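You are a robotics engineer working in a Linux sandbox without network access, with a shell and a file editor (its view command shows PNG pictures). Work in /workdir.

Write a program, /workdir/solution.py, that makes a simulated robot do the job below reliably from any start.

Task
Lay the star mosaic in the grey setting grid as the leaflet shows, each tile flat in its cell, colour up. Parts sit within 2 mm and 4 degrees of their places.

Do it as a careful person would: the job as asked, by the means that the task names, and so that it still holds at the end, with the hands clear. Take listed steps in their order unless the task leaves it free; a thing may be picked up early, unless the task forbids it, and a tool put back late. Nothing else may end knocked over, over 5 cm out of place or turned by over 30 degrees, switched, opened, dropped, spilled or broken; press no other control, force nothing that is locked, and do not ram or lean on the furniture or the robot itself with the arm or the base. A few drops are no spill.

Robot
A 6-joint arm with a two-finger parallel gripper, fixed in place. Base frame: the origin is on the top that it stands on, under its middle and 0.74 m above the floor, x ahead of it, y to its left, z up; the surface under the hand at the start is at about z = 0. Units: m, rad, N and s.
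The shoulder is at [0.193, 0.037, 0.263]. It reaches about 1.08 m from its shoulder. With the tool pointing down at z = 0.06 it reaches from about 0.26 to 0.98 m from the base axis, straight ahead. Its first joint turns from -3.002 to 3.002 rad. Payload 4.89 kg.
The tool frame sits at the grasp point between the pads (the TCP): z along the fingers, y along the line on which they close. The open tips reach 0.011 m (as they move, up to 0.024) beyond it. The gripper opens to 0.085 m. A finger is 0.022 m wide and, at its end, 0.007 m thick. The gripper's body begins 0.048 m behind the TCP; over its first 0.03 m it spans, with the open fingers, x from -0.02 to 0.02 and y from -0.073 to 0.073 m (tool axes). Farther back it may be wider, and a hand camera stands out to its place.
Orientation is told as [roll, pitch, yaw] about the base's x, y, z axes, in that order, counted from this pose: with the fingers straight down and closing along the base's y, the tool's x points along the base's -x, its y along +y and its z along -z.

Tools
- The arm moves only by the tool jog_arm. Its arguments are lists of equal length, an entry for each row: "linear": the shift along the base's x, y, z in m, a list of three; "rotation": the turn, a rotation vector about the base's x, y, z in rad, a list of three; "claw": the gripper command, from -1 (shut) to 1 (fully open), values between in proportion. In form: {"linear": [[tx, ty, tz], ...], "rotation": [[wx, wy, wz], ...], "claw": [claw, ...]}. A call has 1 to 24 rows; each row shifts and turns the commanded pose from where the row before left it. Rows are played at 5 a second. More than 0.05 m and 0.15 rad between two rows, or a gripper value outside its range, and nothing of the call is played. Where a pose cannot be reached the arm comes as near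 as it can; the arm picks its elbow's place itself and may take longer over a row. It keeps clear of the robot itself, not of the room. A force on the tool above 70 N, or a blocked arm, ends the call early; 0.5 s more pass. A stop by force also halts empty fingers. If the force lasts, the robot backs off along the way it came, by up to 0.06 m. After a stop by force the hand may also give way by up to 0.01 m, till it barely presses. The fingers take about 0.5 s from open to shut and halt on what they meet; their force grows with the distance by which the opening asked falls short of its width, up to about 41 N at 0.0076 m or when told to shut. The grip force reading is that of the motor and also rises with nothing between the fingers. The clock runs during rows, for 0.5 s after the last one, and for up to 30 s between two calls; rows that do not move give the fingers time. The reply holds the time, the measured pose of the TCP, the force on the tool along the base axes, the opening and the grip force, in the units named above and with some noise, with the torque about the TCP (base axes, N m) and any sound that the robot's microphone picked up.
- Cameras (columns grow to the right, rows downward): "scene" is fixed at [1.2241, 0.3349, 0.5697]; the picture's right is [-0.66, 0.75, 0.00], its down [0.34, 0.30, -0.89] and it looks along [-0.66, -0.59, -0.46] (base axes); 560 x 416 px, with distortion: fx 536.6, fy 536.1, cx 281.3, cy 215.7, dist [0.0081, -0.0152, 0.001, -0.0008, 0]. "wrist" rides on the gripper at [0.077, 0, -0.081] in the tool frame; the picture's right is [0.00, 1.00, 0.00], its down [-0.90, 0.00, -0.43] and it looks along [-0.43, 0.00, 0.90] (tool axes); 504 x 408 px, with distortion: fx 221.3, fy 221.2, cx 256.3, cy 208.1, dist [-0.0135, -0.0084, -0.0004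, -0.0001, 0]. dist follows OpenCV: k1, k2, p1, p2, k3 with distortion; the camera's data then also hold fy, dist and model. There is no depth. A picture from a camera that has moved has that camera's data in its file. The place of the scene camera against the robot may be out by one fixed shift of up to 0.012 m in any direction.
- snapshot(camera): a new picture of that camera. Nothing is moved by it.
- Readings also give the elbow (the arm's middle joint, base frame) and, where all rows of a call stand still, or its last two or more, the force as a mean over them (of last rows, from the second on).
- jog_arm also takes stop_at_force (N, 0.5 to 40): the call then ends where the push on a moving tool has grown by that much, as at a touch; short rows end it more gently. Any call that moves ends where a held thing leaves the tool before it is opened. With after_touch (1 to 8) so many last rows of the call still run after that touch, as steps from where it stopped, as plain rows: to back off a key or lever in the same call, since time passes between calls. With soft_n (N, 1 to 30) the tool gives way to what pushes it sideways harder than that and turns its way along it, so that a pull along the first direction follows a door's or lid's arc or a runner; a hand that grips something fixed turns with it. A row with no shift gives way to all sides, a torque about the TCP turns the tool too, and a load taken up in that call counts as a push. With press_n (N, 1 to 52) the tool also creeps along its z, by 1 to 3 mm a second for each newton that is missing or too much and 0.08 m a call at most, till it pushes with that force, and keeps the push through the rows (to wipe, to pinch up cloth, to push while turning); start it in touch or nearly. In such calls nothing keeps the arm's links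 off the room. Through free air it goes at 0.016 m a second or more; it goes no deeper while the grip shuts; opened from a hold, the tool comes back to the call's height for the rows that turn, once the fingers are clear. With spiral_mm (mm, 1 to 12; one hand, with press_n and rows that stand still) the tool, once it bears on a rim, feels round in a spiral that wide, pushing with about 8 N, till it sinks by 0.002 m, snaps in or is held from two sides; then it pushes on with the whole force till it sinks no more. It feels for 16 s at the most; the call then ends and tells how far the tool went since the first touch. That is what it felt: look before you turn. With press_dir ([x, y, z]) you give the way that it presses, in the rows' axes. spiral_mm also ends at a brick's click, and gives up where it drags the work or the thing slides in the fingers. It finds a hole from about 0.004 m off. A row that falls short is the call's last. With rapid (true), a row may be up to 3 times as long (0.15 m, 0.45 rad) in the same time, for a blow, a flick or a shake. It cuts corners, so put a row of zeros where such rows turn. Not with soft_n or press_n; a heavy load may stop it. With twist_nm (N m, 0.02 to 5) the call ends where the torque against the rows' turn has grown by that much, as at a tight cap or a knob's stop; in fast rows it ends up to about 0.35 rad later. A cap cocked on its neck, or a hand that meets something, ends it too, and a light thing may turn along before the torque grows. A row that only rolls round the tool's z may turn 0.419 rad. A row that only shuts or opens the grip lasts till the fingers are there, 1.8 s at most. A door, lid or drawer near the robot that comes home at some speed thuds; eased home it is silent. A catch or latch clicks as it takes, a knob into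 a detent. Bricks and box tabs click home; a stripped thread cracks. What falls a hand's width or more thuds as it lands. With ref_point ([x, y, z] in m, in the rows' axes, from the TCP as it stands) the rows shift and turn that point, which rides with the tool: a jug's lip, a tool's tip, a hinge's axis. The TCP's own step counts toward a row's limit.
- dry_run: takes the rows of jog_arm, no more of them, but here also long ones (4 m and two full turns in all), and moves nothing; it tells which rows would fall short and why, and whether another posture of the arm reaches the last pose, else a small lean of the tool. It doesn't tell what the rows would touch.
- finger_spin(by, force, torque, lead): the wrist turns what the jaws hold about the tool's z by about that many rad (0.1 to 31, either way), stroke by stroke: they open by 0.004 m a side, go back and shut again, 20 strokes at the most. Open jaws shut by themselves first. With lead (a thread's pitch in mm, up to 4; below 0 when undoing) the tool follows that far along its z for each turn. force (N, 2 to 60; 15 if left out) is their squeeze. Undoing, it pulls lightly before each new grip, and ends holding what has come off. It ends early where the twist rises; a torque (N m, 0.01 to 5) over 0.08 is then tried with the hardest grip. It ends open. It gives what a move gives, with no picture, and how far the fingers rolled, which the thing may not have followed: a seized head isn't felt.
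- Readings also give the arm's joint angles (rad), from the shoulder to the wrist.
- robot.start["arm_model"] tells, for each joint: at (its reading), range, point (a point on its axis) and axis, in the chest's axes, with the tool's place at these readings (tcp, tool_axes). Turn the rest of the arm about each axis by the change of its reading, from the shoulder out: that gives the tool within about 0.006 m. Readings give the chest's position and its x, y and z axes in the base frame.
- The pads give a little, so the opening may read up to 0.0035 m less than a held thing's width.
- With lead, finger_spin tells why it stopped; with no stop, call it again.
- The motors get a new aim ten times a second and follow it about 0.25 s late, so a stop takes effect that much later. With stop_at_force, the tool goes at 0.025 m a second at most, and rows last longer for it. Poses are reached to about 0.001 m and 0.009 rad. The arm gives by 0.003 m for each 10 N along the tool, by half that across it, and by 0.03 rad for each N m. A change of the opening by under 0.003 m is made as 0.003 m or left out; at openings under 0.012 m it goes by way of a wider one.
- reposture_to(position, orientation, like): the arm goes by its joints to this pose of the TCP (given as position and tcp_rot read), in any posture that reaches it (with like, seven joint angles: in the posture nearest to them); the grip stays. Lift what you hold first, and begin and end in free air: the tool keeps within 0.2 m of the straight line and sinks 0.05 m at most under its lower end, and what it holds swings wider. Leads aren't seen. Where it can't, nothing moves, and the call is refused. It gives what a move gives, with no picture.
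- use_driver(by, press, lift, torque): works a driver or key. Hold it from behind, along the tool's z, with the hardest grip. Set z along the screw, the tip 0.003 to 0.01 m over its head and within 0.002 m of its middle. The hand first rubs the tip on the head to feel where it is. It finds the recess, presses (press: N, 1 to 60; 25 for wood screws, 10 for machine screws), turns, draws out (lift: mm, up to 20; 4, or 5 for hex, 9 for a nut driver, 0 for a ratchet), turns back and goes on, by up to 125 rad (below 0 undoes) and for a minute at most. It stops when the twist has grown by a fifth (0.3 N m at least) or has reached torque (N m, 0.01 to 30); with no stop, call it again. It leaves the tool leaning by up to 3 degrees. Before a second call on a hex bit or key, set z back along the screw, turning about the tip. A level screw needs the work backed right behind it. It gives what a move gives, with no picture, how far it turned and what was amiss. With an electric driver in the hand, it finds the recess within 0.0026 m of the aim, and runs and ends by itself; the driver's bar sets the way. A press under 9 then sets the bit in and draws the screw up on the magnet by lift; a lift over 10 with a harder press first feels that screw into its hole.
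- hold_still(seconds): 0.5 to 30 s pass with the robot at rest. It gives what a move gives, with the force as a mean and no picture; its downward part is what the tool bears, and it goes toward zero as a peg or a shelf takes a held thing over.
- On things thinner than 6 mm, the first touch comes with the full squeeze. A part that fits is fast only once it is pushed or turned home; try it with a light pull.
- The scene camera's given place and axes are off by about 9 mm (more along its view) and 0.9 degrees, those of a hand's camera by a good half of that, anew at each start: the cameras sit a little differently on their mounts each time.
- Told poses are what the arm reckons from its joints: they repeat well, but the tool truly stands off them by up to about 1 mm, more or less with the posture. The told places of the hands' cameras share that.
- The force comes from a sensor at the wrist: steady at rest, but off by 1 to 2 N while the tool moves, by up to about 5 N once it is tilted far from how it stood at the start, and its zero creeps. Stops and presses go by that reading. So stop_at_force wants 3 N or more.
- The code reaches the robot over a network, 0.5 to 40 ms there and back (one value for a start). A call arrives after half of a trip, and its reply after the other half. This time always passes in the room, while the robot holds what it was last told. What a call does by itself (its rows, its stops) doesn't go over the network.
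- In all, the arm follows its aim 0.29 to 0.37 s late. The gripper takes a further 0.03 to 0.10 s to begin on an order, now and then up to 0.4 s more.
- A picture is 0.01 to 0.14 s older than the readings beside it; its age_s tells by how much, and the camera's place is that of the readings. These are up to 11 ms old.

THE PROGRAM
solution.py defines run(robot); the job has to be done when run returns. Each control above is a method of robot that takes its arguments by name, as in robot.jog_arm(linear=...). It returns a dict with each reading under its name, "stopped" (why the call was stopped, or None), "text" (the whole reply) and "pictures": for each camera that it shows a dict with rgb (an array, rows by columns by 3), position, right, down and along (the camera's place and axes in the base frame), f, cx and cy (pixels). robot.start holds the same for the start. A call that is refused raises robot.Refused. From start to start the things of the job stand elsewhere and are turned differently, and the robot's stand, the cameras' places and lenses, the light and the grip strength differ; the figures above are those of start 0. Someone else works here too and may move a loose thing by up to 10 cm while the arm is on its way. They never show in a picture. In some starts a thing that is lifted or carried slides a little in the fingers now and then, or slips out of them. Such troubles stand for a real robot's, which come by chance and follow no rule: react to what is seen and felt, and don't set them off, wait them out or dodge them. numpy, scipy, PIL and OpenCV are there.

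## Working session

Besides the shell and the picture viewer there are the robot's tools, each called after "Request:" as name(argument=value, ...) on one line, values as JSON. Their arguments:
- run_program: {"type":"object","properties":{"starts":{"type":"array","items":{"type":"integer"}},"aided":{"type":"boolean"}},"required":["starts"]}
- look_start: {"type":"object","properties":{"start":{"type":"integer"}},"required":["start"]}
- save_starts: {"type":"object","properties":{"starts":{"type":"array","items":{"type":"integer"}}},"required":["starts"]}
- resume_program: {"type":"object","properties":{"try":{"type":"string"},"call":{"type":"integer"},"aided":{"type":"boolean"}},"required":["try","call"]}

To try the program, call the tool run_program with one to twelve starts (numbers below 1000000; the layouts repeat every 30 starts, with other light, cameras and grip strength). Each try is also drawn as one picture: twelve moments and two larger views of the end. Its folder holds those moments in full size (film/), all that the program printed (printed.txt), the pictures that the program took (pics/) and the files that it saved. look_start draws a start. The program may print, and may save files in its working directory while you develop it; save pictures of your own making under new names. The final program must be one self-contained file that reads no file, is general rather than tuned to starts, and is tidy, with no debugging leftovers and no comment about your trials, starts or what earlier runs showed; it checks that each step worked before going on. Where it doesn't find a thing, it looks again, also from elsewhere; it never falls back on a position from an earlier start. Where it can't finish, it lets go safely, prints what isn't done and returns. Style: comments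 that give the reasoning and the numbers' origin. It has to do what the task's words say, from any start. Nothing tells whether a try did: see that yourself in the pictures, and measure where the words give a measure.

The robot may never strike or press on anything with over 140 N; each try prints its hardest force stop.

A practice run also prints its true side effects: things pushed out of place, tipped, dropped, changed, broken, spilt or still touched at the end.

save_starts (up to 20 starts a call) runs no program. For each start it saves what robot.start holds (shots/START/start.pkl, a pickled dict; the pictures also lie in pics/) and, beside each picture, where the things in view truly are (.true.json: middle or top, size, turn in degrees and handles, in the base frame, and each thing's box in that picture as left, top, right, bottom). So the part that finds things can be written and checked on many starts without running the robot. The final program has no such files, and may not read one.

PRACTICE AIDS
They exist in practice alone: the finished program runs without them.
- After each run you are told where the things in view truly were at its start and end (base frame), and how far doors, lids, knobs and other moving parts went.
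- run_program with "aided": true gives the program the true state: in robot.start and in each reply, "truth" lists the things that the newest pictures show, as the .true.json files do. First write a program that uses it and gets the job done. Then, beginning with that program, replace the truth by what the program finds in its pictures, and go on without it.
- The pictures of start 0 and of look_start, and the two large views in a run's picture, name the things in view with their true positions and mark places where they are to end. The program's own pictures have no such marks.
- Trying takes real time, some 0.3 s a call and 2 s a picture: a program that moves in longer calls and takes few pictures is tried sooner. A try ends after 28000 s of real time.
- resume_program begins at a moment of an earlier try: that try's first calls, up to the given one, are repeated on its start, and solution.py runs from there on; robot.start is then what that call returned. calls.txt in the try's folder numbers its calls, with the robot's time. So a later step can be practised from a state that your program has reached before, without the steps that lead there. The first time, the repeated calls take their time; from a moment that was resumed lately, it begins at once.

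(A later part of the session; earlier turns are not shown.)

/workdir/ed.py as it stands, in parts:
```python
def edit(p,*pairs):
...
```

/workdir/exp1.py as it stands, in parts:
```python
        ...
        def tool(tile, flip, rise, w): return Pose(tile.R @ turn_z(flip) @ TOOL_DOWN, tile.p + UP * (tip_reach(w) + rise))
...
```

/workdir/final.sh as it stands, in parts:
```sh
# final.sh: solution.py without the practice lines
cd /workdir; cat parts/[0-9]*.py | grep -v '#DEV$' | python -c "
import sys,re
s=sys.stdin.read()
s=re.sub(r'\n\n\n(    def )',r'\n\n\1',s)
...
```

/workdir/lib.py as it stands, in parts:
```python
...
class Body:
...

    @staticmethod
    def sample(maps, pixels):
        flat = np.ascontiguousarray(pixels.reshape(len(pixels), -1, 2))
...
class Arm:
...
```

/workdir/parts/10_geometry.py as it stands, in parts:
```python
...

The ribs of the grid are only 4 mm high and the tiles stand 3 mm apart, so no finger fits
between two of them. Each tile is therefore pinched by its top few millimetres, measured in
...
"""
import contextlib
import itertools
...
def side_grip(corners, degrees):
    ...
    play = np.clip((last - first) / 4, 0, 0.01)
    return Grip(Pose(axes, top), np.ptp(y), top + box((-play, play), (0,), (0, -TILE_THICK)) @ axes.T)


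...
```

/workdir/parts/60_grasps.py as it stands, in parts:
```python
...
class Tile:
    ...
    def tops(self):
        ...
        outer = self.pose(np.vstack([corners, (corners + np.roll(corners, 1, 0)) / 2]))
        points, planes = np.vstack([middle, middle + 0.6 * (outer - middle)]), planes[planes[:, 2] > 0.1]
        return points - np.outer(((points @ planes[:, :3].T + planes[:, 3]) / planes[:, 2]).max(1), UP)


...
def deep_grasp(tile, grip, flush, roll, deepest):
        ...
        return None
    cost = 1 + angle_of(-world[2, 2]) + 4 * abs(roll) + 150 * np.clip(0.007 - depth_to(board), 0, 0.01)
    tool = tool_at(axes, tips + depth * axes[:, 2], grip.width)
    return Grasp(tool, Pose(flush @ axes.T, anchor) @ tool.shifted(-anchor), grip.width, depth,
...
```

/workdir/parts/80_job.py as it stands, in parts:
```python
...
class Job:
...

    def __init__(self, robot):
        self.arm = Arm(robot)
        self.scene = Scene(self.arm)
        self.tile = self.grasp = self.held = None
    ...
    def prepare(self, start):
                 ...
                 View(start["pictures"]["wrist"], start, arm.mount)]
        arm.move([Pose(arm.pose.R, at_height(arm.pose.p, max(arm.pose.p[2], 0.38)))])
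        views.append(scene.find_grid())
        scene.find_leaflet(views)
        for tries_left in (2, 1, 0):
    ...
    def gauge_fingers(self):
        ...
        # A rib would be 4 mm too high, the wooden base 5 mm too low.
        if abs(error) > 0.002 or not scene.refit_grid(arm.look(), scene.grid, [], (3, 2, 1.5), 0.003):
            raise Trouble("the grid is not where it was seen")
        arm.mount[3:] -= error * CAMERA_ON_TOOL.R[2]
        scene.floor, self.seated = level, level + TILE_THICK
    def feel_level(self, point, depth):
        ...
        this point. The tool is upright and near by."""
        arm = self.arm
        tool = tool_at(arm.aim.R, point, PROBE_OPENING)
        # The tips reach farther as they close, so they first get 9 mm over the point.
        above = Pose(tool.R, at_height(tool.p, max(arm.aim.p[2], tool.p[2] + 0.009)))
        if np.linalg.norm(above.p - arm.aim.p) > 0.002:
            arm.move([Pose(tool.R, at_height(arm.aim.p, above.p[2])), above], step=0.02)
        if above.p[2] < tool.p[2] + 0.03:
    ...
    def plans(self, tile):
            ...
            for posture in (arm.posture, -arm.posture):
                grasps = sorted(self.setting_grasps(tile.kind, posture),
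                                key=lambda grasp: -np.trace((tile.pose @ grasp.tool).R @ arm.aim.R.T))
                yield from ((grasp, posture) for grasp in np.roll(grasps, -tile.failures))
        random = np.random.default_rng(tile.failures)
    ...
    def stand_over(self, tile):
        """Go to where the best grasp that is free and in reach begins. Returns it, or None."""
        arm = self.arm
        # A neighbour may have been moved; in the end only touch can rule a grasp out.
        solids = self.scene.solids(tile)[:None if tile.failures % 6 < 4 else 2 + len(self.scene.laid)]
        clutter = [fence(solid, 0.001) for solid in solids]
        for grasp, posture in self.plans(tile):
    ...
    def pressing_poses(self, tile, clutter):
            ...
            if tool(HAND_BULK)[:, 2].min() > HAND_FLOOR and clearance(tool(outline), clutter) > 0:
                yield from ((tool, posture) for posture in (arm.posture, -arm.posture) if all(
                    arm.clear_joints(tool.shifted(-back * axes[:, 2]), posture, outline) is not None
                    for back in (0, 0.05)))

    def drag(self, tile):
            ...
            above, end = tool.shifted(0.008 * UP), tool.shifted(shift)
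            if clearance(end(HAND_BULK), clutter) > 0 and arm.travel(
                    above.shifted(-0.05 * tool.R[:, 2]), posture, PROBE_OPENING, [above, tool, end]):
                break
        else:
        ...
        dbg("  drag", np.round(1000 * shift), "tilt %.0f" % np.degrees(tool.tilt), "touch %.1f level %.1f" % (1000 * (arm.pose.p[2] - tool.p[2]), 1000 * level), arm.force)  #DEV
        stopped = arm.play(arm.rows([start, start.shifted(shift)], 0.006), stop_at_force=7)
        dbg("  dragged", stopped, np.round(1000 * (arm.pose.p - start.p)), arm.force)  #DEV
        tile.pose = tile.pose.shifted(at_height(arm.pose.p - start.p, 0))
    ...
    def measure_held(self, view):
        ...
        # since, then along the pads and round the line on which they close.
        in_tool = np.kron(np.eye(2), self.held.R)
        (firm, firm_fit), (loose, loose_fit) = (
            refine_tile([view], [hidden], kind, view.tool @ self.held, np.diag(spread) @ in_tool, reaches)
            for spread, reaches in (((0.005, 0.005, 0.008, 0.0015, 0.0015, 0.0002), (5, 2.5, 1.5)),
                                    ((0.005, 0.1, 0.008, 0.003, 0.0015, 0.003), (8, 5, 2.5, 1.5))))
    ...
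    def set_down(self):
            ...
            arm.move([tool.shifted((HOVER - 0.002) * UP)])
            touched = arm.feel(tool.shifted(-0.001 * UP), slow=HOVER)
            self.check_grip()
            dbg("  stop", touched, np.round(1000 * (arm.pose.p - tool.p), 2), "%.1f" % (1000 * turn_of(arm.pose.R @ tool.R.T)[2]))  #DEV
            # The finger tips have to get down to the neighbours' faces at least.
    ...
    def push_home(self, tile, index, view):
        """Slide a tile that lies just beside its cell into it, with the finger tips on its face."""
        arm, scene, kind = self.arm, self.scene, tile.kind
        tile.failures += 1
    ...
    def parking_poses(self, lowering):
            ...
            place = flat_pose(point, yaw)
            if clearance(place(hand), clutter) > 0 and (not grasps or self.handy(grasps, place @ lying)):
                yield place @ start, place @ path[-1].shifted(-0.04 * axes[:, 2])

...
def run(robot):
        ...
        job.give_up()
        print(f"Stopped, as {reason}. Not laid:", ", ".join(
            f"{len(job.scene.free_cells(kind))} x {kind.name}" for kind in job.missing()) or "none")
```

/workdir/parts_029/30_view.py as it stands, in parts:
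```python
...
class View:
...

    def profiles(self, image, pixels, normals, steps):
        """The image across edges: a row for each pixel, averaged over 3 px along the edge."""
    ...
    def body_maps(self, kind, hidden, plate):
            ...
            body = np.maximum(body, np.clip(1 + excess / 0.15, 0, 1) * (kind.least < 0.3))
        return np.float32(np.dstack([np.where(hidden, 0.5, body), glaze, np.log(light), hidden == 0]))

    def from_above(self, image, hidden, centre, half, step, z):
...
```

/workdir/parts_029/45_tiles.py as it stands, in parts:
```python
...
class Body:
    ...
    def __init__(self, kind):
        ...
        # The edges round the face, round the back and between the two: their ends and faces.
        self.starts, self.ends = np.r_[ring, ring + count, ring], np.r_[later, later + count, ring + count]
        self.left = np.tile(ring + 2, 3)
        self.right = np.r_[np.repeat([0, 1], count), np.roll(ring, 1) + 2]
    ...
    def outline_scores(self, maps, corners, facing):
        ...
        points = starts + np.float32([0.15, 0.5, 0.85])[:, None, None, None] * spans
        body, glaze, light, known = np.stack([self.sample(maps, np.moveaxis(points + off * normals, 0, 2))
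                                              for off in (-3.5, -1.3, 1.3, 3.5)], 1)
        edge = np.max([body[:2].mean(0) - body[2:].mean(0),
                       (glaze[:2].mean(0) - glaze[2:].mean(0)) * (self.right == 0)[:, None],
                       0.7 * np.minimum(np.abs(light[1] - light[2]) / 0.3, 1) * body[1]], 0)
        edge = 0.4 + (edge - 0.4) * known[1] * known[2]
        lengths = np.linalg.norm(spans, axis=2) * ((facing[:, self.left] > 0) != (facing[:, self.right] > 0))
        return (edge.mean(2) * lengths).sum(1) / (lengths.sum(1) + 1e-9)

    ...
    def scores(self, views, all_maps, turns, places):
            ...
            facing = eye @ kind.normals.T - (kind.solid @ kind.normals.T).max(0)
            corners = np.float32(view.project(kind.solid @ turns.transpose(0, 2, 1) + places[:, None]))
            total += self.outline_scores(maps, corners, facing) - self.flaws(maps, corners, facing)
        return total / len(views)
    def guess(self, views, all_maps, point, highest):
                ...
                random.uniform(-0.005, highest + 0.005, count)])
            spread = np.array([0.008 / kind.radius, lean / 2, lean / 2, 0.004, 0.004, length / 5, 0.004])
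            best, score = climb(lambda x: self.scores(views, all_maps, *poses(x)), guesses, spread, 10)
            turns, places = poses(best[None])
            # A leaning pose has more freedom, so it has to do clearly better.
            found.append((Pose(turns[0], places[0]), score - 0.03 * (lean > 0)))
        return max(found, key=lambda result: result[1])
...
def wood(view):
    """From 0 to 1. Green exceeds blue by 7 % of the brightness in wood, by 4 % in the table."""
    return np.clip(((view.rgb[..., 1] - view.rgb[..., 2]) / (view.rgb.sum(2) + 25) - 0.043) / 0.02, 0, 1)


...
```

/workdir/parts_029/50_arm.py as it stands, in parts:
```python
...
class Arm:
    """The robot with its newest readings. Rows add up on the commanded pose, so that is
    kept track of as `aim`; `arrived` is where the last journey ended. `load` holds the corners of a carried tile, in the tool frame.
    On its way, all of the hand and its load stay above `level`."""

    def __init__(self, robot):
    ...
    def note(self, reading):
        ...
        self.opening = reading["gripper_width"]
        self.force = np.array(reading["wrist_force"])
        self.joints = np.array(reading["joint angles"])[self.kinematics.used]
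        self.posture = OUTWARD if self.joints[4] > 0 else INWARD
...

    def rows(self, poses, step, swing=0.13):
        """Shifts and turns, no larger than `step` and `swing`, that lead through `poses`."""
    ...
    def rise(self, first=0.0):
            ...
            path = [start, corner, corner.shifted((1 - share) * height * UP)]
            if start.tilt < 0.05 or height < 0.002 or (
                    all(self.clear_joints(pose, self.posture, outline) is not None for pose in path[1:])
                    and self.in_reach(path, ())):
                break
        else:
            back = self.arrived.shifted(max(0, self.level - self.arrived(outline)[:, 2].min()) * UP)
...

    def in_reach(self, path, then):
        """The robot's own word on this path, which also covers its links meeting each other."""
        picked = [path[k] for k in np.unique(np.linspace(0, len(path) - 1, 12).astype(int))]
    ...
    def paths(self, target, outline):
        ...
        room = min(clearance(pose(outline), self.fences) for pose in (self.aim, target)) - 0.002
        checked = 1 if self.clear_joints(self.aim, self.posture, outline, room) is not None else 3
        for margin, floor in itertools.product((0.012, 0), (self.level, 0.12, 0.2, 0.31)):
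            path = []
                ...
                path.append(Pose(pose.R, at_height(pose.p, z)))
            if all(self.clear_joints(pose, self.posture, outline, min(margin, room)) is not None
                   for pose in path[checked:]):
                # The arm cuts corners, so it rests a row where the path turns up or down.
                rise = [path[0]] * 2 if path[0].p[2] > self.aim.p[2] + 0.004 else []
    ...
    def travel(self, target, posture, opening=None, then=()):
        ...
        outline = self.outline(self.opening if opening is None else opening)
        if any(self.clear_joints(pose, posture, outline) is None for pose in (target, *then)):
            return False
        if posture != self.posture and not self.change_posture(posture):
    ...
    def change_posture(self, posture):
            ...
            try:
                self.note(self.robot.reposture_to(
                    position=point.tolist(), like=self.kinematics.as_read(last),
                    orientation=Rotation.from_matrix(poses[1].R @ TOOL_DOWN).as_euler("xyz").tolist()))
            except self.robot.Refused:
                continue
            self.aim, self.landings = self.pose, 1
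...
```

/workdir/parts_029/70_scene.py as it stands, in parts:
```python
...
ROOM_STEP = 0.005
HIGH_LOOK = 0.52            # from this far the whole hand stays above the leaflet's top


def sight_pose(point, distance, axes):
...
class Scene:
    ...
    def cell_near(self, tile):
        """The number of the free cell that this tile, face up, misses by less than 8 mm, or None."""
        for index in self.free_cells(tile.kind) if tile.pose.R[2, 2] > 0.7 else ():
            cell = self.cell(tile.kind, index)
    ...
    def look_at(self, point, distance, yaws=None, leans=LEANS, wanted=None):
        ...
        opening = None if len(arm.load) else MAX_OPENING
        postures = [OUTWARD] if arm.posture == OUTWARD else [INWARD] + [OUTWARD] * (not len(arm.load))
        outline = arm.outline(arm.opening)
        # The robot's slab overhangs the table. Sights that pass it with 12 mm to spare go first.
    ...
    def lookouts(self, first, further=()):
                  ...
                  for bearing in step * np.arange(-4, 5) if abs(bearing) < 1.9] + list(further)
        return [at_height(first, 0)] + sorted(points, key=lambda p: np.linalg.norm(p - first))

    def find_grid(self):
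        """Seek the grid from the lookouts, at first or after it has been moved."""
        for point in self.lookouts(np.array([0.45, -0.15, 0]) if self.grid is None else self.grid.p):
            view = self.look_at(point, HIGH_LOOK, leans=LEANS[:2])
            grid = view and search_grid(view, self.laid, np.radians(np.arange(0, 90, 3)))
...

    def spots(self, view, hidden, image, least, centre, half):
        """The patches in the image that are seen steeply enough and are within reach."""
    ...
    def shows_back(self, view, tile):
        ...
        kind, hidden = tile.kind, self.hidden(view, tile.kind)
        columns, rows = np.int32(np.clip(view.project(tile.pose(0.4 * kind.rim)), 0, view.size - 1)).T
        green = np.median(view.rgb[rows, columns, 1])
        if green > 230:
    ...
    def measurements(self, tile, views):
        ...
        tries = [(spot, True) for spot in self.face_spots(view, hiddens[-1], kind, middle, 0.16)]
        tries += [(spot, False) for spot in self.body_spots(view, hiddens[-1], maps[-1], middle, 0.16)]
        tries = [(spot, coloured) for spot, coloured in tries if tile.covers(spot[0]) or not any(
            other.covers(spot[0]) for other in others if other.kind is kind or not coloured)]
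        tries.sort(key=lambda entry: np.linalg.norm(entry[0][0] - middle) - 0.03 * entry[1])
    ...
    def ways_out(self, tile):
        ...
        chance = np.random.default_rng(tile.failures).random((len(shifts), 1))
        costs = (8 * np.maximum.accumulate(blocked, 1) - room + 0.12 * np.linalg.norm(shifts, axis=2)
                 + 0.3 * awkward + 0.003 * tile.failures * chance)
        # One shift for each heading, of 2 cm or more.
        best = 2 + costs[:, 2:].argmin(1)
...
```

```bash
cd /workdir; cp -r parts parts_029b; python - <<'E'
import ast,subprocess
open('/tmp/before.py','w').write(open('solution.py').read())
E
cat > /tmp/e.py <<'E'
import sys; sys.path.insert(0,'/workdir')
from ed import edit
edit('10_geometry.py',
(('The ribs of the grid are only 4 mm high','import contextlib'),
'''The tiles stand 3 mm apart, so no finger fits between two of them. Each tile is therefore
pinched by its sides, measured in the hand against the grid in one picture, lowered till the
finger tips meet its neighbours or it meets the floor, let go, and felt to lie flat. A tile
that lies badly, or has slipped from the fingers, is first slid, turned or laid down where it
can be taken so. All measuring is done with the wrist camera, whose mount is first calibrated
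on the grid. Units: m, rad, N.
"""
'''),
('''    return Grip(Pose(axes, top), np.ptp(y), top + box((-play, play), (0,), (0, -TILE_THICK)) @ axes.T)
''','''    patch = top + box((-play, play), (0,), (0, -TILE_THICK)) @ axes.T
    return Grip(Pose(axes, top), np.ptp(y), patch)
'''))
edit('30_view.py',
('''        return np.float32(np.dstack([np.where(hidden, 0.5, body), glaze, np.log(light), hidden == 0]))
''','''        body = np.where(hidden, 0.5, body)
        return np.float32(np.dstack([body, glaze, np.log(light), hidden == 0]))
'''))
edit('45_tiles.py',
('''        self.starts, self.ends = np.r_[ring, ring + count, ring], np.r_[later, later + count, ring + count]
''','''        self.starts = np.r_[ring, ring + count, ring]
        self.ends = np.r_[later, later + count, ring + count]
'''),
('''        body, glaze, light, known = np.stack([self.sample(maps, np.moveaxis(points + off * normals, 0, 2))
                                              for off in (-3.5, -1.3, 1.3, 3.5)], 1)
''','''        body, glaze, light, known = np.stack([
            self.sample(maps, np.moveaxis(points + off * normals, 0, 2))
            for off in (-3.5, -1.3, 1.3, 3.5)], 1)
'''),
('''        lengths = np.linalg.norm(spans, axis=2) * ((facing[:, self.left] > 0) != (facing[:, self.right] > 0))
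''','''        on_outline = (facing[:, self.left] > 0) != (facing[:, self.right] > 0)
        lengths = np.linalg.norm(spans, axis=2) * on_outline
'''),
('''            corners = np.float32(view.project(kind.solid @ turns.transpose(0, 2, 1) + places[:, None]))
''','''            solids = kind.solid @ turns.transpose(0, 2, 1) + places[:, None]
            corners = np.float32(view.project(solids))
'''),
('''            spread = np.array([0.008 / kind.radius, lean / 2, lean / 2, 0.004, 0.004, length / 5, 0.004])
            best, score = climb(lambda x: self.scores(views, all_maps, *poses(x)), guesses, spread, 10)
''','''            spread = np.array([0.008 / kind.radius, lean / 2, lean / 2,
                               0.004, 0.004, length / 5, 0.004])
            best, score = climb(lambda x: self.scores(views, all_maps, *poses(x)),
                                guesses, spread, 10)
'''),
('''    return np.clip(((view.rgb[..., 1] - view.rgb[..., 2]) / (view.rgb.sum(2) + 25) - 0.043) / 0.02, 0, 1)
''','''    excess = (view.rgb[..., 1] - view.rgb[..., 2]) / (view.rgb.sum(2) + 25)
    return np.clip((excess - 0.043) / 0.02, 0, 1)
'''))
edit('50_arm.py',
(('''    kept track of as `aim`; `arrived`''','''

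    def __init__(self, robot):'''),
'''    kept track of as `aim`; `arrived` is where the last journey ended. `load` holds the
    corners of a carried tile, in the tool frame. On its way, all of the hand and its load
    stay above `level`."""'''),
('''            if start.tilt < 0.05 or height < 0.002 or (
                    all(self.clear_joints(pose, self.posture, outline) is not None for pose in path[1:])
                    and self.in_reach(path, ())):
                break
''','''            if start.tilt < 0.05 or height < 0.002 or (
                    self.can_stand(path[1:], self.posture, outline) and self.in_reach(path, ())):
                break
'''),
('''    def in_reach(self, path, then):
''','''    def can_stand(self, poses, posture, outline, margin=0.0):
        return all(self.clear_joints(pose, posture, outline, margin) is not None for pose in poses)

    def in_reach(self, path, then):
'''),
('''        checked = 1 if self.clear_joints(self.aim, self.posture, outline, room) is not None else 3
''','''        checked = 1 if self.can_stand([self.aim], self.posture, outline, room) else 3
'''),
('''            if all(self.clear_joints(pose, self.posture, outline, min(margin, room)) is not None
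                   for pose in path[checked:]):
''','''            if self.can_stand(path[checked:], self.posture, outline, min(margin, room)):
'''),
('''        if any(self.clear_joints(pose, posture, outline) is None for pose in (target, *then)):
''','''        if not self.can_stand([target, *then], posture, outline):
'''),
('''            try:
                self.note(self.robot.reposture_to(
                    position=point.tolist(), like=self.kinematics.as_read(last),
                    orientation=Rotation.from_matrix(poses[1].R @ TOOL_DOWN).as_euler("xyz").tolist()))
''','''            angles = Rotation.from_matrix(poses[1].R @ TOOL_DOWN).as_euler("xyz")
            try:
                self.note(self.robot.reposture_to(position=point.tolist(),
                                                  orientation=angles.tolist(),
                                                  like=self.kinematics.as_read(last)))
'''))
edit('60_grasps.py',
('''        points, planes = np.vstack([middle, middle + 0.6 * (outer - middle)]), planes[planes[:, 2] > 0.1]
        return points - np.outer(((points @ planes[:, :3].T + planes[:, 3]) / planes[:, 2]).max(1), UP)
''','''        points, upper = np.vstack([middle, middle + 0.6 * (outer - middle)]), planes[:, 2] > 0.1
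        over = (points @ planes[upper, :3].T + planes[upper, 3]) / planes[upper, 2]
        return points - np.outer(over.max(1), UP)
'''),
('''    cost = 1 + angle_of(-world[2, 2]) + 4 * abs(roll) + 150 * np.clip(0.007 - depth_to(board), 0, 0.01)
''','''    cost = (1 + angle_of(-world[2, 2]) + 4 * abs(roll)
            + 150 * np.clip(0.007 - depth_to(board), 0, 0.01))
'''))
edit('70_scene.py',
('''        """The number of the free cell that this tile, face up, misses by less than 8 mm, or None."""
''','''        """The number of the free cell that this tile, face up, misses by under 8 mm, or None."""
'''),
('''        postures = [OUTWARD] if arm.posture == OUTWARD else [INWARD] + [OUTWARD] * (not len(arm.load))
''','''        postures = [arm.posture] + [OUTWARD] * (arm.posture == INWARD and not len(arm.load))
'''),
('''        """Seek the grid from the lookouts, at first or after it has been moved."""
        for point in self.lookouts(np.array([0.45, -0.15, 0]) if self.grid is None else self.grid.p):
''','''        """Seek the grid from the lookouts, at first or after it has been moved."""
        for point in self.lookouts(FIRST_LOOK if self.grid is None else self.grid.p):
'''),
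('''HIGH_LOOK = 0.52            # from this far the whole hand stays above the leaflet's top
''','''HIGH_LOOK = 0.52            # from this far the whole hand stays above the leaflet's top
FIRST_LOOK = np.array([0.45, -0.15, 0])     # a high look at this point shows most of the table
'''),
('''        columns, rows = np.int32(np.clip(view.project(tile.pose(0.4 * kind.rim)), 0, view.size - 1)).T
''','''        pixels = view.project(tile.pose(0.4 * kind.rim))
        columns, rows = np.int32(np.clip(pixels, 0, view.size - 1)).T
'''),
('''        tries += [(spot, False) for spot in self.body_spots(view, hiddens[-1], maps[-1], middle, 0.16)]
''','''        tries += [(spot, False)
                  for spot in self.body_spots(view, hiddens[-1], maps[-1], middle, 0.16)]
'''),
('''        costs = (8 * np.maximum.accumulate(blocked, 1) - room + 0.12 * np.linalg.norm(shifts, axis=2)
                 + 0.3 * awkward + 0.003 * tile.failures * chance)
''','''        costs = (8 * np.maximum.accumulate(blocked, 1) - room + 0.3 * awkward
                 + 0.12 * np.linalg.norm(shifts, axis=2) + 0.003 * tile.failures * chance)
'''))
edit('80_job.py',
('''        if abs(error) > 0.002 or not scene.refit_grid(arm.look(), scene.grid, [], (3, 2, 1.5), 0.003):
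            raise Trouble("the grid is not where it was seen")
''','''        if abs(error) > 0.002:
            raise Trouble("the floor of the grid is not where it was seen")
        if not scene.refit_grid(arm.look(), scene.grid, [], (3, 2, 1.5), 0.003):
            raise Trouble("the grid is not where it was seen")
'''),
('''                grasps = sorted(self.setting_grasps(tile.kind, posture),
                                key=lambda grasp: -np.trace((tile.pose @ grasp.tool).R @ arm.aim.R.T))
''','''                grasps = self.setting_grasps(tile.kind, posture)
                grasps.sort(key=lambda grasp: -np.trace((tile.pose @ grasp.tool).R @ arm.aim.R.T))
'''),
('''        solids = self.scene.solids(tile)[:None if tile.failures % 6 < 4 else 2 + len(self.scene.laid)]
''','''        solids = scene.solids(tile) if tile.failures % 6 < 4 else scene.base + scene.laid_solids()
'''),
('''Returns it, or None."""
        arm = self.arm
        # A neighbour''','''Returns it, or None."""
        arm, scene = self.arm, self.scene
        # A neighbour'''),
('''                yield from ((tool, posture) for posture in (arm.posture, -arm.posture) if all(
                    arm.clear_joints(tool.shifted(-back * axes[:, 2]), posture, outline) is not None
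                    for back in (0, 0.05)))
''','''                way = [tool, tool.shifted(-0.05 * axes[:, 2])]
                yield from ((tool, posture) for posture in (arm.posture, -arm.posture)
                            if arm.can_stand(way, posture, outline))
'''),
('''            if clearance(end(HAND_BULK), clutter) > 0 and arm.travel(
                    above.shifted(-0.05 * tool.R[:, 2]), posture, PROBE_OPENING, [above, tool, end]):
''','''            before = above.shifted(-0.05 * tool.R[:, 2])
            if (clearance(end(HAND_BULK), clutter) > 0
                    and arm.travel(before, posture, PROBE_OPENING, [above, tool, end])):
'''),
('''            refine_tile([view], [hidden], kind, view.tool @ self.held, np.diag(spread) @ in_tool, reaches)
''','''            refine_tile([view], [hidden], kind, expected, np.diag(spread) @ in_tool, reaches)
'''),
('''        in_tool = np.kron(np.eye(2), self.held.R)
''','''        expected, in_tool = view.tool @ self.held, np.kron(np.eye(2), self.held.R)
'''),
('''            touched = arm.feel(tool.shifted(-0.001 * UP), slow=HOVER)
            self.check_grip()
            dbg("  stop", touched, ''','''            arm.feel(tool.shifted(-0.001 * UP), slow=HOVER)
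            self.check_grip()
            dbg("  stop", bool(arm.reading["stopped"]), '''),
('''        """Slide a tile that lies just beside its cell into it, with the finger tips on its face."""
''','''        """Slide a tile that lies just beside its cell into it, with the finger tips on top."""
'''),
('''        arm = self.arm
        return any(all(arm.clear_joints((pose @ grasp.tool).shifted(off), posture,
                                        arm.outline(grasp.opening)) is not None
                       for off in box((-0.02, 0.02), (-0.02, 0.02), (STAND_OFF,)))
                   for grasp, posture in grasps)
''','''        arm, offs = self.arm, box((-0.02, 0.02), (-0.02, 0.02), (STAND_OFF,))
        return any(arm.can_stand(map((pose @ grasp.tool).shifted, offs), posture,
                                 arm.outline(grasp.opening)) for grasp, posture in grasps)
'''),
('''            if clearance(place(hand), clutter) > 0 and (not grasps or self.handy(grasps, place @ lying)):
''','''            if (clearance(place(hand), clutter) > 0
                    and (not grasps or self.handy(grasps, place @ lying))):
'''),
('''        print(f"Stopped, as {reason}. Not laid:", ", ".join(
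            f"{len(job.scene.free_cells(kind))} x {kind.name}" for kind in job.missing()) or "none")
''','''        left = [f"{len(job.scene.free_cells(kind))} x {kind.name}" for kind in job.missing()]
        print(f"Stopped, as {reason}. Not done:", ", ".join(left) or "the last look at the mosaic")
'''))
E
python /tmp/e.py && sh final.sh && awk 'length>100 {print FILENAME": "FNR": "length}' solution.py; python -c "import solution"
cat > /tmp/unused.py <<'E'
import ast,collections,builtins,re
src=open('/workdir/solution.py').read(); t=ast.parse(src)
loads=collections.Counter(); attrs=collections.Counter()
for n in ast.walk(t):
    if isinstance(n,ast.Name) and isinstance(n.ctx,ast.Load): loads[n.id]+=1
    if isinstance(n,ast.Attribute) and isinstance(n.ctx,ast.Load): attrs[n.attr]+=1
top=set()
for n in t.body:
    if isinstance(n,(ast.FunctionDef,ast.ClassDef)): top.add(n.name)
    elif isinstance(n,ast.Assign):
        for x in ast.walk(n):
            if isinstance(x,ast.Name) and isinstance(x.ctx,ast.Store): top.add(x.id)
    elif isinstance(n,(ast.Import,ast.ImportFrom)):
        for a in n.names: top.add((a.asname or a.name).split('.')[0])
print('unused top',[n for n in top if not loads[n]])
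for c in t.body:
    if isinstance(c,ast.ClassDef):
        for f in c.body:
            if isinstance(f,ast.FunctionDef) and not f.name.startswith('__') and not attrs[f.name]: print('unused method',c.name,f.name)
print('unused attrs',{n.attr for n in ast.walk(t) if isinstance(n,ast.Attribute) and isinstance(n.ctx,ast.Store) and not attrs[n.attr]})
def funcs(t):
    for n in t.body:
        if isinstance(n,ast.FunctionDef): yield n
        if isinstance(n,ast.ClassDef): yield from funcs(n)
for f in funcs(t):
    st={n.id for n in ast.walk(f) if isinstance(n,ast.Name) and isinstance(n.ctx,ast.Store)}|{a.arg for a in ast.walk(f) if isinstance(a,ast.arg)}|{n.name for n in ast.walk(f) if isinstance(n,(ast.FunctionDef,ast.ExceptHandler)) and n is not f and n.name}
    ld={n.id for n in ast.walk(f) if isinstance(n,ast.Name) and isinstance(n.ctx,ast.Load)}
    if st-ld-{'_'}: print('unused local',f.name,st-ld-{'_'})
    und=ld-st-top-set(dir(builtins))
    if und: print('UNDEFINED',f.name,und)
    sh=st&top
    if sh: print('shadows',f.name,sh)
E
python /tmp/unused.py; grep -n -i 'dbg\|DEV\|trial\|practice\|earlier\| run \|starts' solution.py | head -20
```

```text
unused top ['run']
unused attrs {'force'}
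shadows __init__ {'k'}
shadows __init__ {'k'}
shadows solve {'pitch'}
shadows pose_at {'pitch'}
unused local profiles {'self'}
shadows likeness {'kind'}
shadows body_maps {'kind'}
shadows peak_places {'k'}
shadows grid_drawing {'kind'}
shadows white_balance {'kind'}
shadows guess_flat {'kind'}
shadows tile_matches {'kind'}
shadows refine_tile {'kind'}
shadows settle_tile {'kind'}
shadows __init__ {'k', 'kind'}
shadows scores {'kind'}
shadows guess {'kind'}
shadows measure_face {'kind'}
shadows measure_body {'kind'}
shadows robot_solids {'k'}
unused local rows {'self'}
shadows in_reach {'k'}
shadows __init__ {'kind'}
shadows upright_grasps {'kind'}
shadows plain_costs {'kind'}
shadows rolling_costs {'kind'}
shadows __init__ {'kind'}
shadows fetching_grasps {'kind'}
shadows cell {'kind'}
shadows free_cells {'kind'}
shadows laid_solids {'kind'}
shadows hidden {'kind'}
shadows refit_grid {'kind'}
shadows body_maps {'kind'}
unused local spots {'self'}
shadows face_spots {'kind'}
shadows shows_back {'kind'}
shadows note_tiles {'kind'}
shadows note_bodies {'kind'}
shadows measurements {'kind'}
shadows free_places {'k'}
shadows settings {'kind'}
shadows setting_grasps {'kind'}
unused local drag {'stopped'}
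shadows drag {'kind'}
shadows pick {'kind'}
shadows hold {'kind'}
shadows measure_held {'kind'}
shadows lies_flat {'kind'}
shadows reach_over {'kind'}
shadows push_home {'kind'}
shadows parking_poses {'kind'}
shadows choose {'kind'}
shadows find {'kind'}
shadows lay_one {'kind'}
shadows inspect {'kind'}
shadows missing {'kind'}
shadows run {'kind'}
783:        trial = prior.nudged(x[:6] @ spread)
784:        return np.concatenate([misfits(view, matches, trial) + 0.15 * (1 + x[6])
831:        self.starts = np.r_[ring, ring + count, ring]
860:        starts = corners[:, self.starts]
861:        spans = corners[:, self.ends] - starts
863:        normals *= np.sign(((starts - corners.mean(1, keepdims=True)) * normals).sum(2))[..., None]
864:        points = starts + np.float32([0.15, 0.5, 0.85])[:, None, None, None] * spans
```

```bash
cd /workdir; cat > /tmp/e.py <<'E'
import sys; sys.path.insert(0,'/workdir')
from ed import edit
edit('50_arm.py',
('''        self.force = np.array(reading["wrist_force"])
''','''        self.force = np.array(reading["wrist_force"])  #DEV
'''),
('''    def rows(self, poses, step, swing=0.13):''','''    @staticmethod
    def rows(poses, step, swing=0.13):'''))
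edit('30_view.py',
('''    def profiles(self, image, pixels, normals, steps):''','''    @staticmethod
    def profiles(image, pixels, normals, steps):'''))
edit('70_scene.py',
('''    def spots(self, view, hidden, image, least, centre, half):''','''    @staticmethod
    def spots(view, hidden, image, least, centre, half):'''))
edit('80_job.py',
('''        stopped = arm.play(arm.rows([start, start.shifted(shift)], 0.006), stop_at_force=7)
        dbg("  dragged", stopped,''','''        arm.play(arm.rows([start, start.shifted(shift)], 0.006), stop_at_force=7)
        dbg("  dragged", bool(arm.reading["stopped"]),'''))
E
python /tmp/e.py; sh final.sh; python /tmp/unused.py | grep -v shadows; ls shots | head -50 | tr '\n' ' '
cat > /tmp/a.py <<'E'
import pickle,json,glob,numpy as np,os
for s in sorted(map(int,os.listdir('shots')))[:30]:
    st=pickle.load(open(f'shots/{s}/start.pkl','rb')); c=st['pictures']['scene']
    p=np.array(c['position']); a=np.array(c['along']); q=p-a*p[2]/a[2]
    f=glob.glob(f'shots/{s}/pics/*scene*.true.json')[0]; tr=json.load(open(f))
    tr=tr if isinstance(tr,list) else list(tr.values())[0]
    g=[t for t in tr if 'grid' in json.dumps(t)[:80]]
    print(s,np.round(q[:2],2),np.round(st['position'][:2],2),[ (t.get('middle') or t.get('top')) for t in g][:1])
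E
python /tmp/a.py
```

```text
unused top ['run']
unused attrs set()
0 1 10 11 12 13 14 15 16 17 18 19 2 20 21 22 23 24 25 26 27 28 29 3 4 5 6 7 8 9 Traceback (most recent call last):
  File "/tmp/a.py", line 7, in <module>
    g=[t for t in tr if 'grid' in json.dumps(t)[:80]]
                  ^^
TypeError: 'float' object is not iterable
```

```bash
cd /workdir; ls shots/0 shots/0/pics; head -c 700 shots/0/pics/*scene*.true.json; echo; cat > /tmp/a.py <<'E'
import pickle,json,glob,numpy as np,os
for s in sorted(map(int,os.listdir('shots')))[:30]:
    st=pickle.load(open(f'shots/{s}/start.pkl','rb')); c=st['pictures']['scene']
    p=np.array(c['position']); a=np.array(c['along']); q=p-a*p[2]/a[2]
    f=glob.glob(f'shots/{s}/pics/*scene*.true.json')[0]; tr=json.load(open(f))
    tr=[v for v in tr.values() if isinstance(v,list) and v and isinstance(v[0],dict)][0]
    g=[t for t in tr if 'grid' in json.dumps(t)[:80]]
    print(s,np.round(q[:2],2),np.round(st['position'][:2],2),[ (t.get('middle') or t.get('top')) for t in g][:1])
E
python /tmp/a.py
```

```text
shots/0:
pics
start.pkl

shots/0/pics:
000_scene.json
000_scene.png
000_scene.true.json
000_wrist.json
000_wrist.png
000_wrist.true.json
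{"time_s": 0.0, "things": [{"name": "mosaic setting grid", "centre": [0.484, -0.338, 0.014], "size": [0.24, 0.24, 0.029], "yaw": -179.0, "tilt": 0, "foot_top_z": [0.0, 0.029], "box": [196, 186, 357, 271]}, {"name": "diamond tile", "centre": [0.686, -0.26, 0.017], "size": [0.032, 0.072, 0.016], "yaw": 58.0, "tilt": 0, "foot_top_z": [0.009, 0.025], "box": [213, 267, 254, 284]}, {"name": "diamond tile", "centre": [0.758, -0.48, 0.017], "size": [0.032, 0.072, 0.016], "yaw": 177.0, "tilt": 0, "foot_top_z": [0.009, 0.025], "box": [115, 238, 137, 258]}, {"name": "diamond tile", "centre": [0.822, -0.375, 0.017], "size": [0.032, 0.072, 0.016], "yaw": -179.0, "tilt": 0, "foot_top_z": [0.009, 0.025], "
0 [ 0.4 -0.4] [ 0.34 -0.5 ] [None]
1 [ 0.51 -0.3 ] [ 0.5  -0.25] [None]
2 [0.27 0.39] [0.42 0.21] [None]
3 [ 0.16 -0.54] [ 0.09 -0.62] [None]
4 [ 0.21 -0.53] [ 0.58 -0.13] [None]
5 [ 0.28 -0.47] [ 0.12 -0.44] [None]
6 [ 0.33 -0.53] [ 0.51 -0.29] [None]
7 [ 0.26 -0.42] [ 0.37 -0.23] [None]
8 [ 0.44 -0.43] [ 0.37 -0.35] [None]
9 [0.43 0.36] [0.17 0.43] [None]
10 [ 0.29 -0.49] [ 0.28 -0.39] [None]
11 [ 0.43 -0.35] [0.52 0.16] [None]
12 [0.34 0.17] [0.53 0.05] [None]
13 [ 0.38 -0.42] [ 0.38 -0.3 ] [None]
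14 [ 0.02 -0.57] [ 0.24 -0.43] [None]
15 [ 0.37 -0.48] [ 0.38 -0.24] [None]
16 [ 0.43 -0.35] [ 0.21 -0.52] [None]
17 [0.21 0.47] [0.28 0.33] [None]
18 [ 0.4  -0.39] [ 0.37 -0.3 ] [None]
19 [ 0.14 -0.72] [ 0.09 -0.54] [None]
20 [ 0.19 -0.77] [ 0.29 -0.41] [None]
21 [ 0.47 -0.41] [ 0.14 -0.5 ] [None]
22 [0.45 0.37] [0.5  0.12] [None]
23 [ 0.3  -0.48] [ 0.56 -0.15] [None]
24 [ 0.52 -0.23] [0.4  0.29] [None]
25 [ 0.43 -0.45] [ 0.34 -0.52] [None]
26 [0.65 0.32] [ 0.54 -0.31] [None]
27 [ 0.42 -0.5 ] [ 0.14 -0.43] [None]
28 [ 0.65 -0.02] [ 0.36 -0.29] [None]
29 [ 0.49 -0.44] [ 0.39 -0.47] [None]
```

```bash
cd /workdir; sed -i "s/(t.get('middle') or t.get('top'))/(t['centre'][:2], round(float(np.linalg.norm(t['centre'][:2]-q[:2])),2), round(float(np.linalg.norm(t['centre'][:2]-np.array([.45,-.15]))),2))/" /tmp/a.py; python /tmp/a.py
```

```text
0 [ 0.4 -0.4] [ 0.34 -0.5 ] [([0.484, -0.338], 0.1, 0.19)]
1 [ 0.51 -0.3 ] [ 0.5  -0.25] [([0.511, -0.14], 0.16, 0.06)]
2 [0.27 0.39] [0.42 0.21] [([0.373, 0.089], 0.32, 0.25)]
3 [ 0.16 -0.54] [ 0.09 -0.62] [([0.411, -0.444], 0.27, 0.3)]
4 [ 0.21 -0.53] [ 0.58 -0.13] [([0.455, -0.256], 0.37, 0.11)]
5 [ 0.28 -0.47] [ 0.12 -0.44] [([0.453, -0.301], 0.24, 0.15)]
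6 [ 0.33 -0.53] [ 0.51 -0.29] [([0.493, -0.369], 0.23, 0.22)]
7 [ 0.26 -0.42] [ 0.37 -0.23] [([0.486, -0.344], 0.24, 0.2)]
8 [ 0.44 -0.43] [ 0.37 -0.35] [([0.454, -0.39], 0.04, 0.24)]
9 [0.43 0.36] [0.17 0.43] [([0.358, 0.081], 0.29, 0.25)]
10 [ 0.29 -0.49] [ 0.28 -0.39] [([0.501, -0.324], 0.27, 0.18)]
11 [ 0.43 -0.35] [0.52 0.16] [([0.511, -0.332], 0.08, 0.19)]
12 [0.34 0.17] [0.53 0.05] [([0.385, 0.084], 0.1, 0.24)]
13 [ 0.38 -0.42] [ 0.38 -0.3 ] [([0.49, -0.385], 0.11, 0.24)]
14 [ 0.02 -0.57] [ 0.24 -0.43] [([0.508, -0.255], 0.58, 0.12)]
15 [ 0.37 -0.48] [ 0.38 -0.24] [([0.501, -0.371], 0.18, 0.23)]
16 [ 0.43 -0.35] [ 0.21 -0.52] [([0.455, -0.301], 0.06, 0.15)]
17 [0.21 0.47] [0.28 0.33] [([0.352, 0.051], 0.44, 0.22)]
18 [ 0.4  -0.39] [ 0.37 -0.3 ] [([0.504, -0.25], 0.17, 0.11)]
19 [ 0.14 -0.72] [ 0.09 -0.54] [([0.408, -0.329], 0.48, 0.18)]
20 [ 0.19 -0.77] [ 0.29 -0.41] [([0.398, -0.296], 0.52, 0.15)]
21 [ 0.47 -0.41] [ 0.14 -0.5 ] [([0.506, -0.377], 0.05, 0.23)]
22 [0.45 0.37] [0.5  0.12] [([0.499, 0.062], 0.32, 0.22)]
23 [ 0.3  -0.48] [ 0.56 -0.15] [([0.5, -0.315], 0.26, 0.17)]
24 [ 0.52 -0.23] [0.4  0.29] [([0.538, 0.045], 0.28, 0.21)]
25 [ 0.43 -0.45] [ 0.34 -0.52] [([0.511, -0.324], 0.15, 0.18)]
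26 [0.65 0.32] [ 0.54 -0.31] [([0.328, -0.102], 0.53, 0.13)]
27 [ 0.42 -0.5 ] [ 0.14 -0.43] [([0.403, -0.335], 0.17, 0.19)]
28 [ 0.65 -0.02] [ 0.36 -0.29] [([0.538, 0.014], 0.12, 0.19)]
29 [ 0.49 -0.44] [ 0.39 -0.47] [([0.4, -0.098], 0.36, 0.07)]
```

```bash
cd /workdir; cat > /tmp/e.py <<'E'
import sys; sys.path.insert(0,'/workdir')
from ed import edit
edit('70_scene.py',
('''FIRST_LOOK = np.array([0.45, -0.15, 0])     # a high look at this point shows most of the table
''',''),
('''        """Seek the grid from the lookouts, at first or after it has been moved."""
        for point in self.lookouts(FIRST_LOOK if self.grid is None else self.grid.p):
''','''        """Seek the grid from the lookouts, beginning where it was, or else under the hand.
        Returns the view that shows it."""
        for point in self.lookouts((self.grid or self.arm.pose).p):
'''),
('''        return [at_height(first, 0)] + sorted(points, key=lambda p: np.linalg.norm(p - first))
''','''        first = at_height(first, 0)
        return [first] + sorted(points, key=lambda point: np.linalg.norm(point - first))
'''))
edit('80_job.py',
('''        arm.move([Pose(arm.pose.R, at_height(arm.pose.p, max(arm.pose.p[2], 0.38)))])
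        views.append(scene.find_grid())
''','''        # Till the leaflet has been found, the hand keeps 12 cm over the height of its top.
        arm.move([Pose(arm.pose.R, at_height(arm.pose.p, max(arm.pose.p[2], 0.38)))])
        # The first look that finds the grid may be from afar; the second is from above it.
        views += [scene.find_grid(), scene.find_grid()]
'''))
E
python /tmp/e.py
cat > exp10.py <<'E'


def run(robot):
    job = Job(robot)
    job.prepare(robot.start)
    s = job.scene
    print("t %.0f grid" % job.arm.reading["t"], np.round(s.grid.p, 3), "leaflet", np.round(s.leaflet.p, 3), "%.0f" % np.degrees(s.leaflet.yaw),
          "boards", len(s.boards), "tiles", [sum(t.trust > 0.4 for t in s.tiles if t.kind is k) for k in KINDS])
E
cat dev_record.py | head -60; sh build.sh exp10.py; python -c "import solution"
```

```text
class Recorder:
    def __init__(s, robot):
        s.r = robot; s.start = robot.start; s.Refused = robot.Refused
        s.f = open("log.pkl", "wb"); s.put(("start", {}, s.strip(robot.start)))
    def put(s, e):
        import pickle
        pickle.dump(e, s.f); s.f.flush()
    def strip(s, r):
        r = dict(r)
        if "pictures" in r:
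            r["pictures"] = {k: {**v, "rgb": cv2.imencode(".png", v["rgb"], [cv2.IMWRITE_PNG_COMPRESSION, 1])[1]} for k, v in r["pictures"].items()}
        return r
    def __getattr__(s, name):
        def call(**kw):
            try:
                r = getattr(s.r, name)(**kw)
            except s.Refused as e:
                s.put((name, kw, {"refused": str(e)})); raise
            s.put((name, kw, s.strip(r)))
            return r
        return call
    def mark(s, *a):
        s.put(("mark", {}, a))
    def save(s):
        s.f.close()


_run = run
def run(robot):
    rec = Recorder(robot)
    try:
        _run(rec)
    finally:
        rec.save()


def dbg(*a):
    with open("dbg.txt", "a") as f:
        print(*a, file=f)


def dbg_trouble():
    import sys, traceback
    e = sys.exc_info()[1]
    dbg("TROUBLE", e) if isinstance(e, Trouble) else dbg("TROUBLE BUG", traceback.format_exc()[-900:])
```

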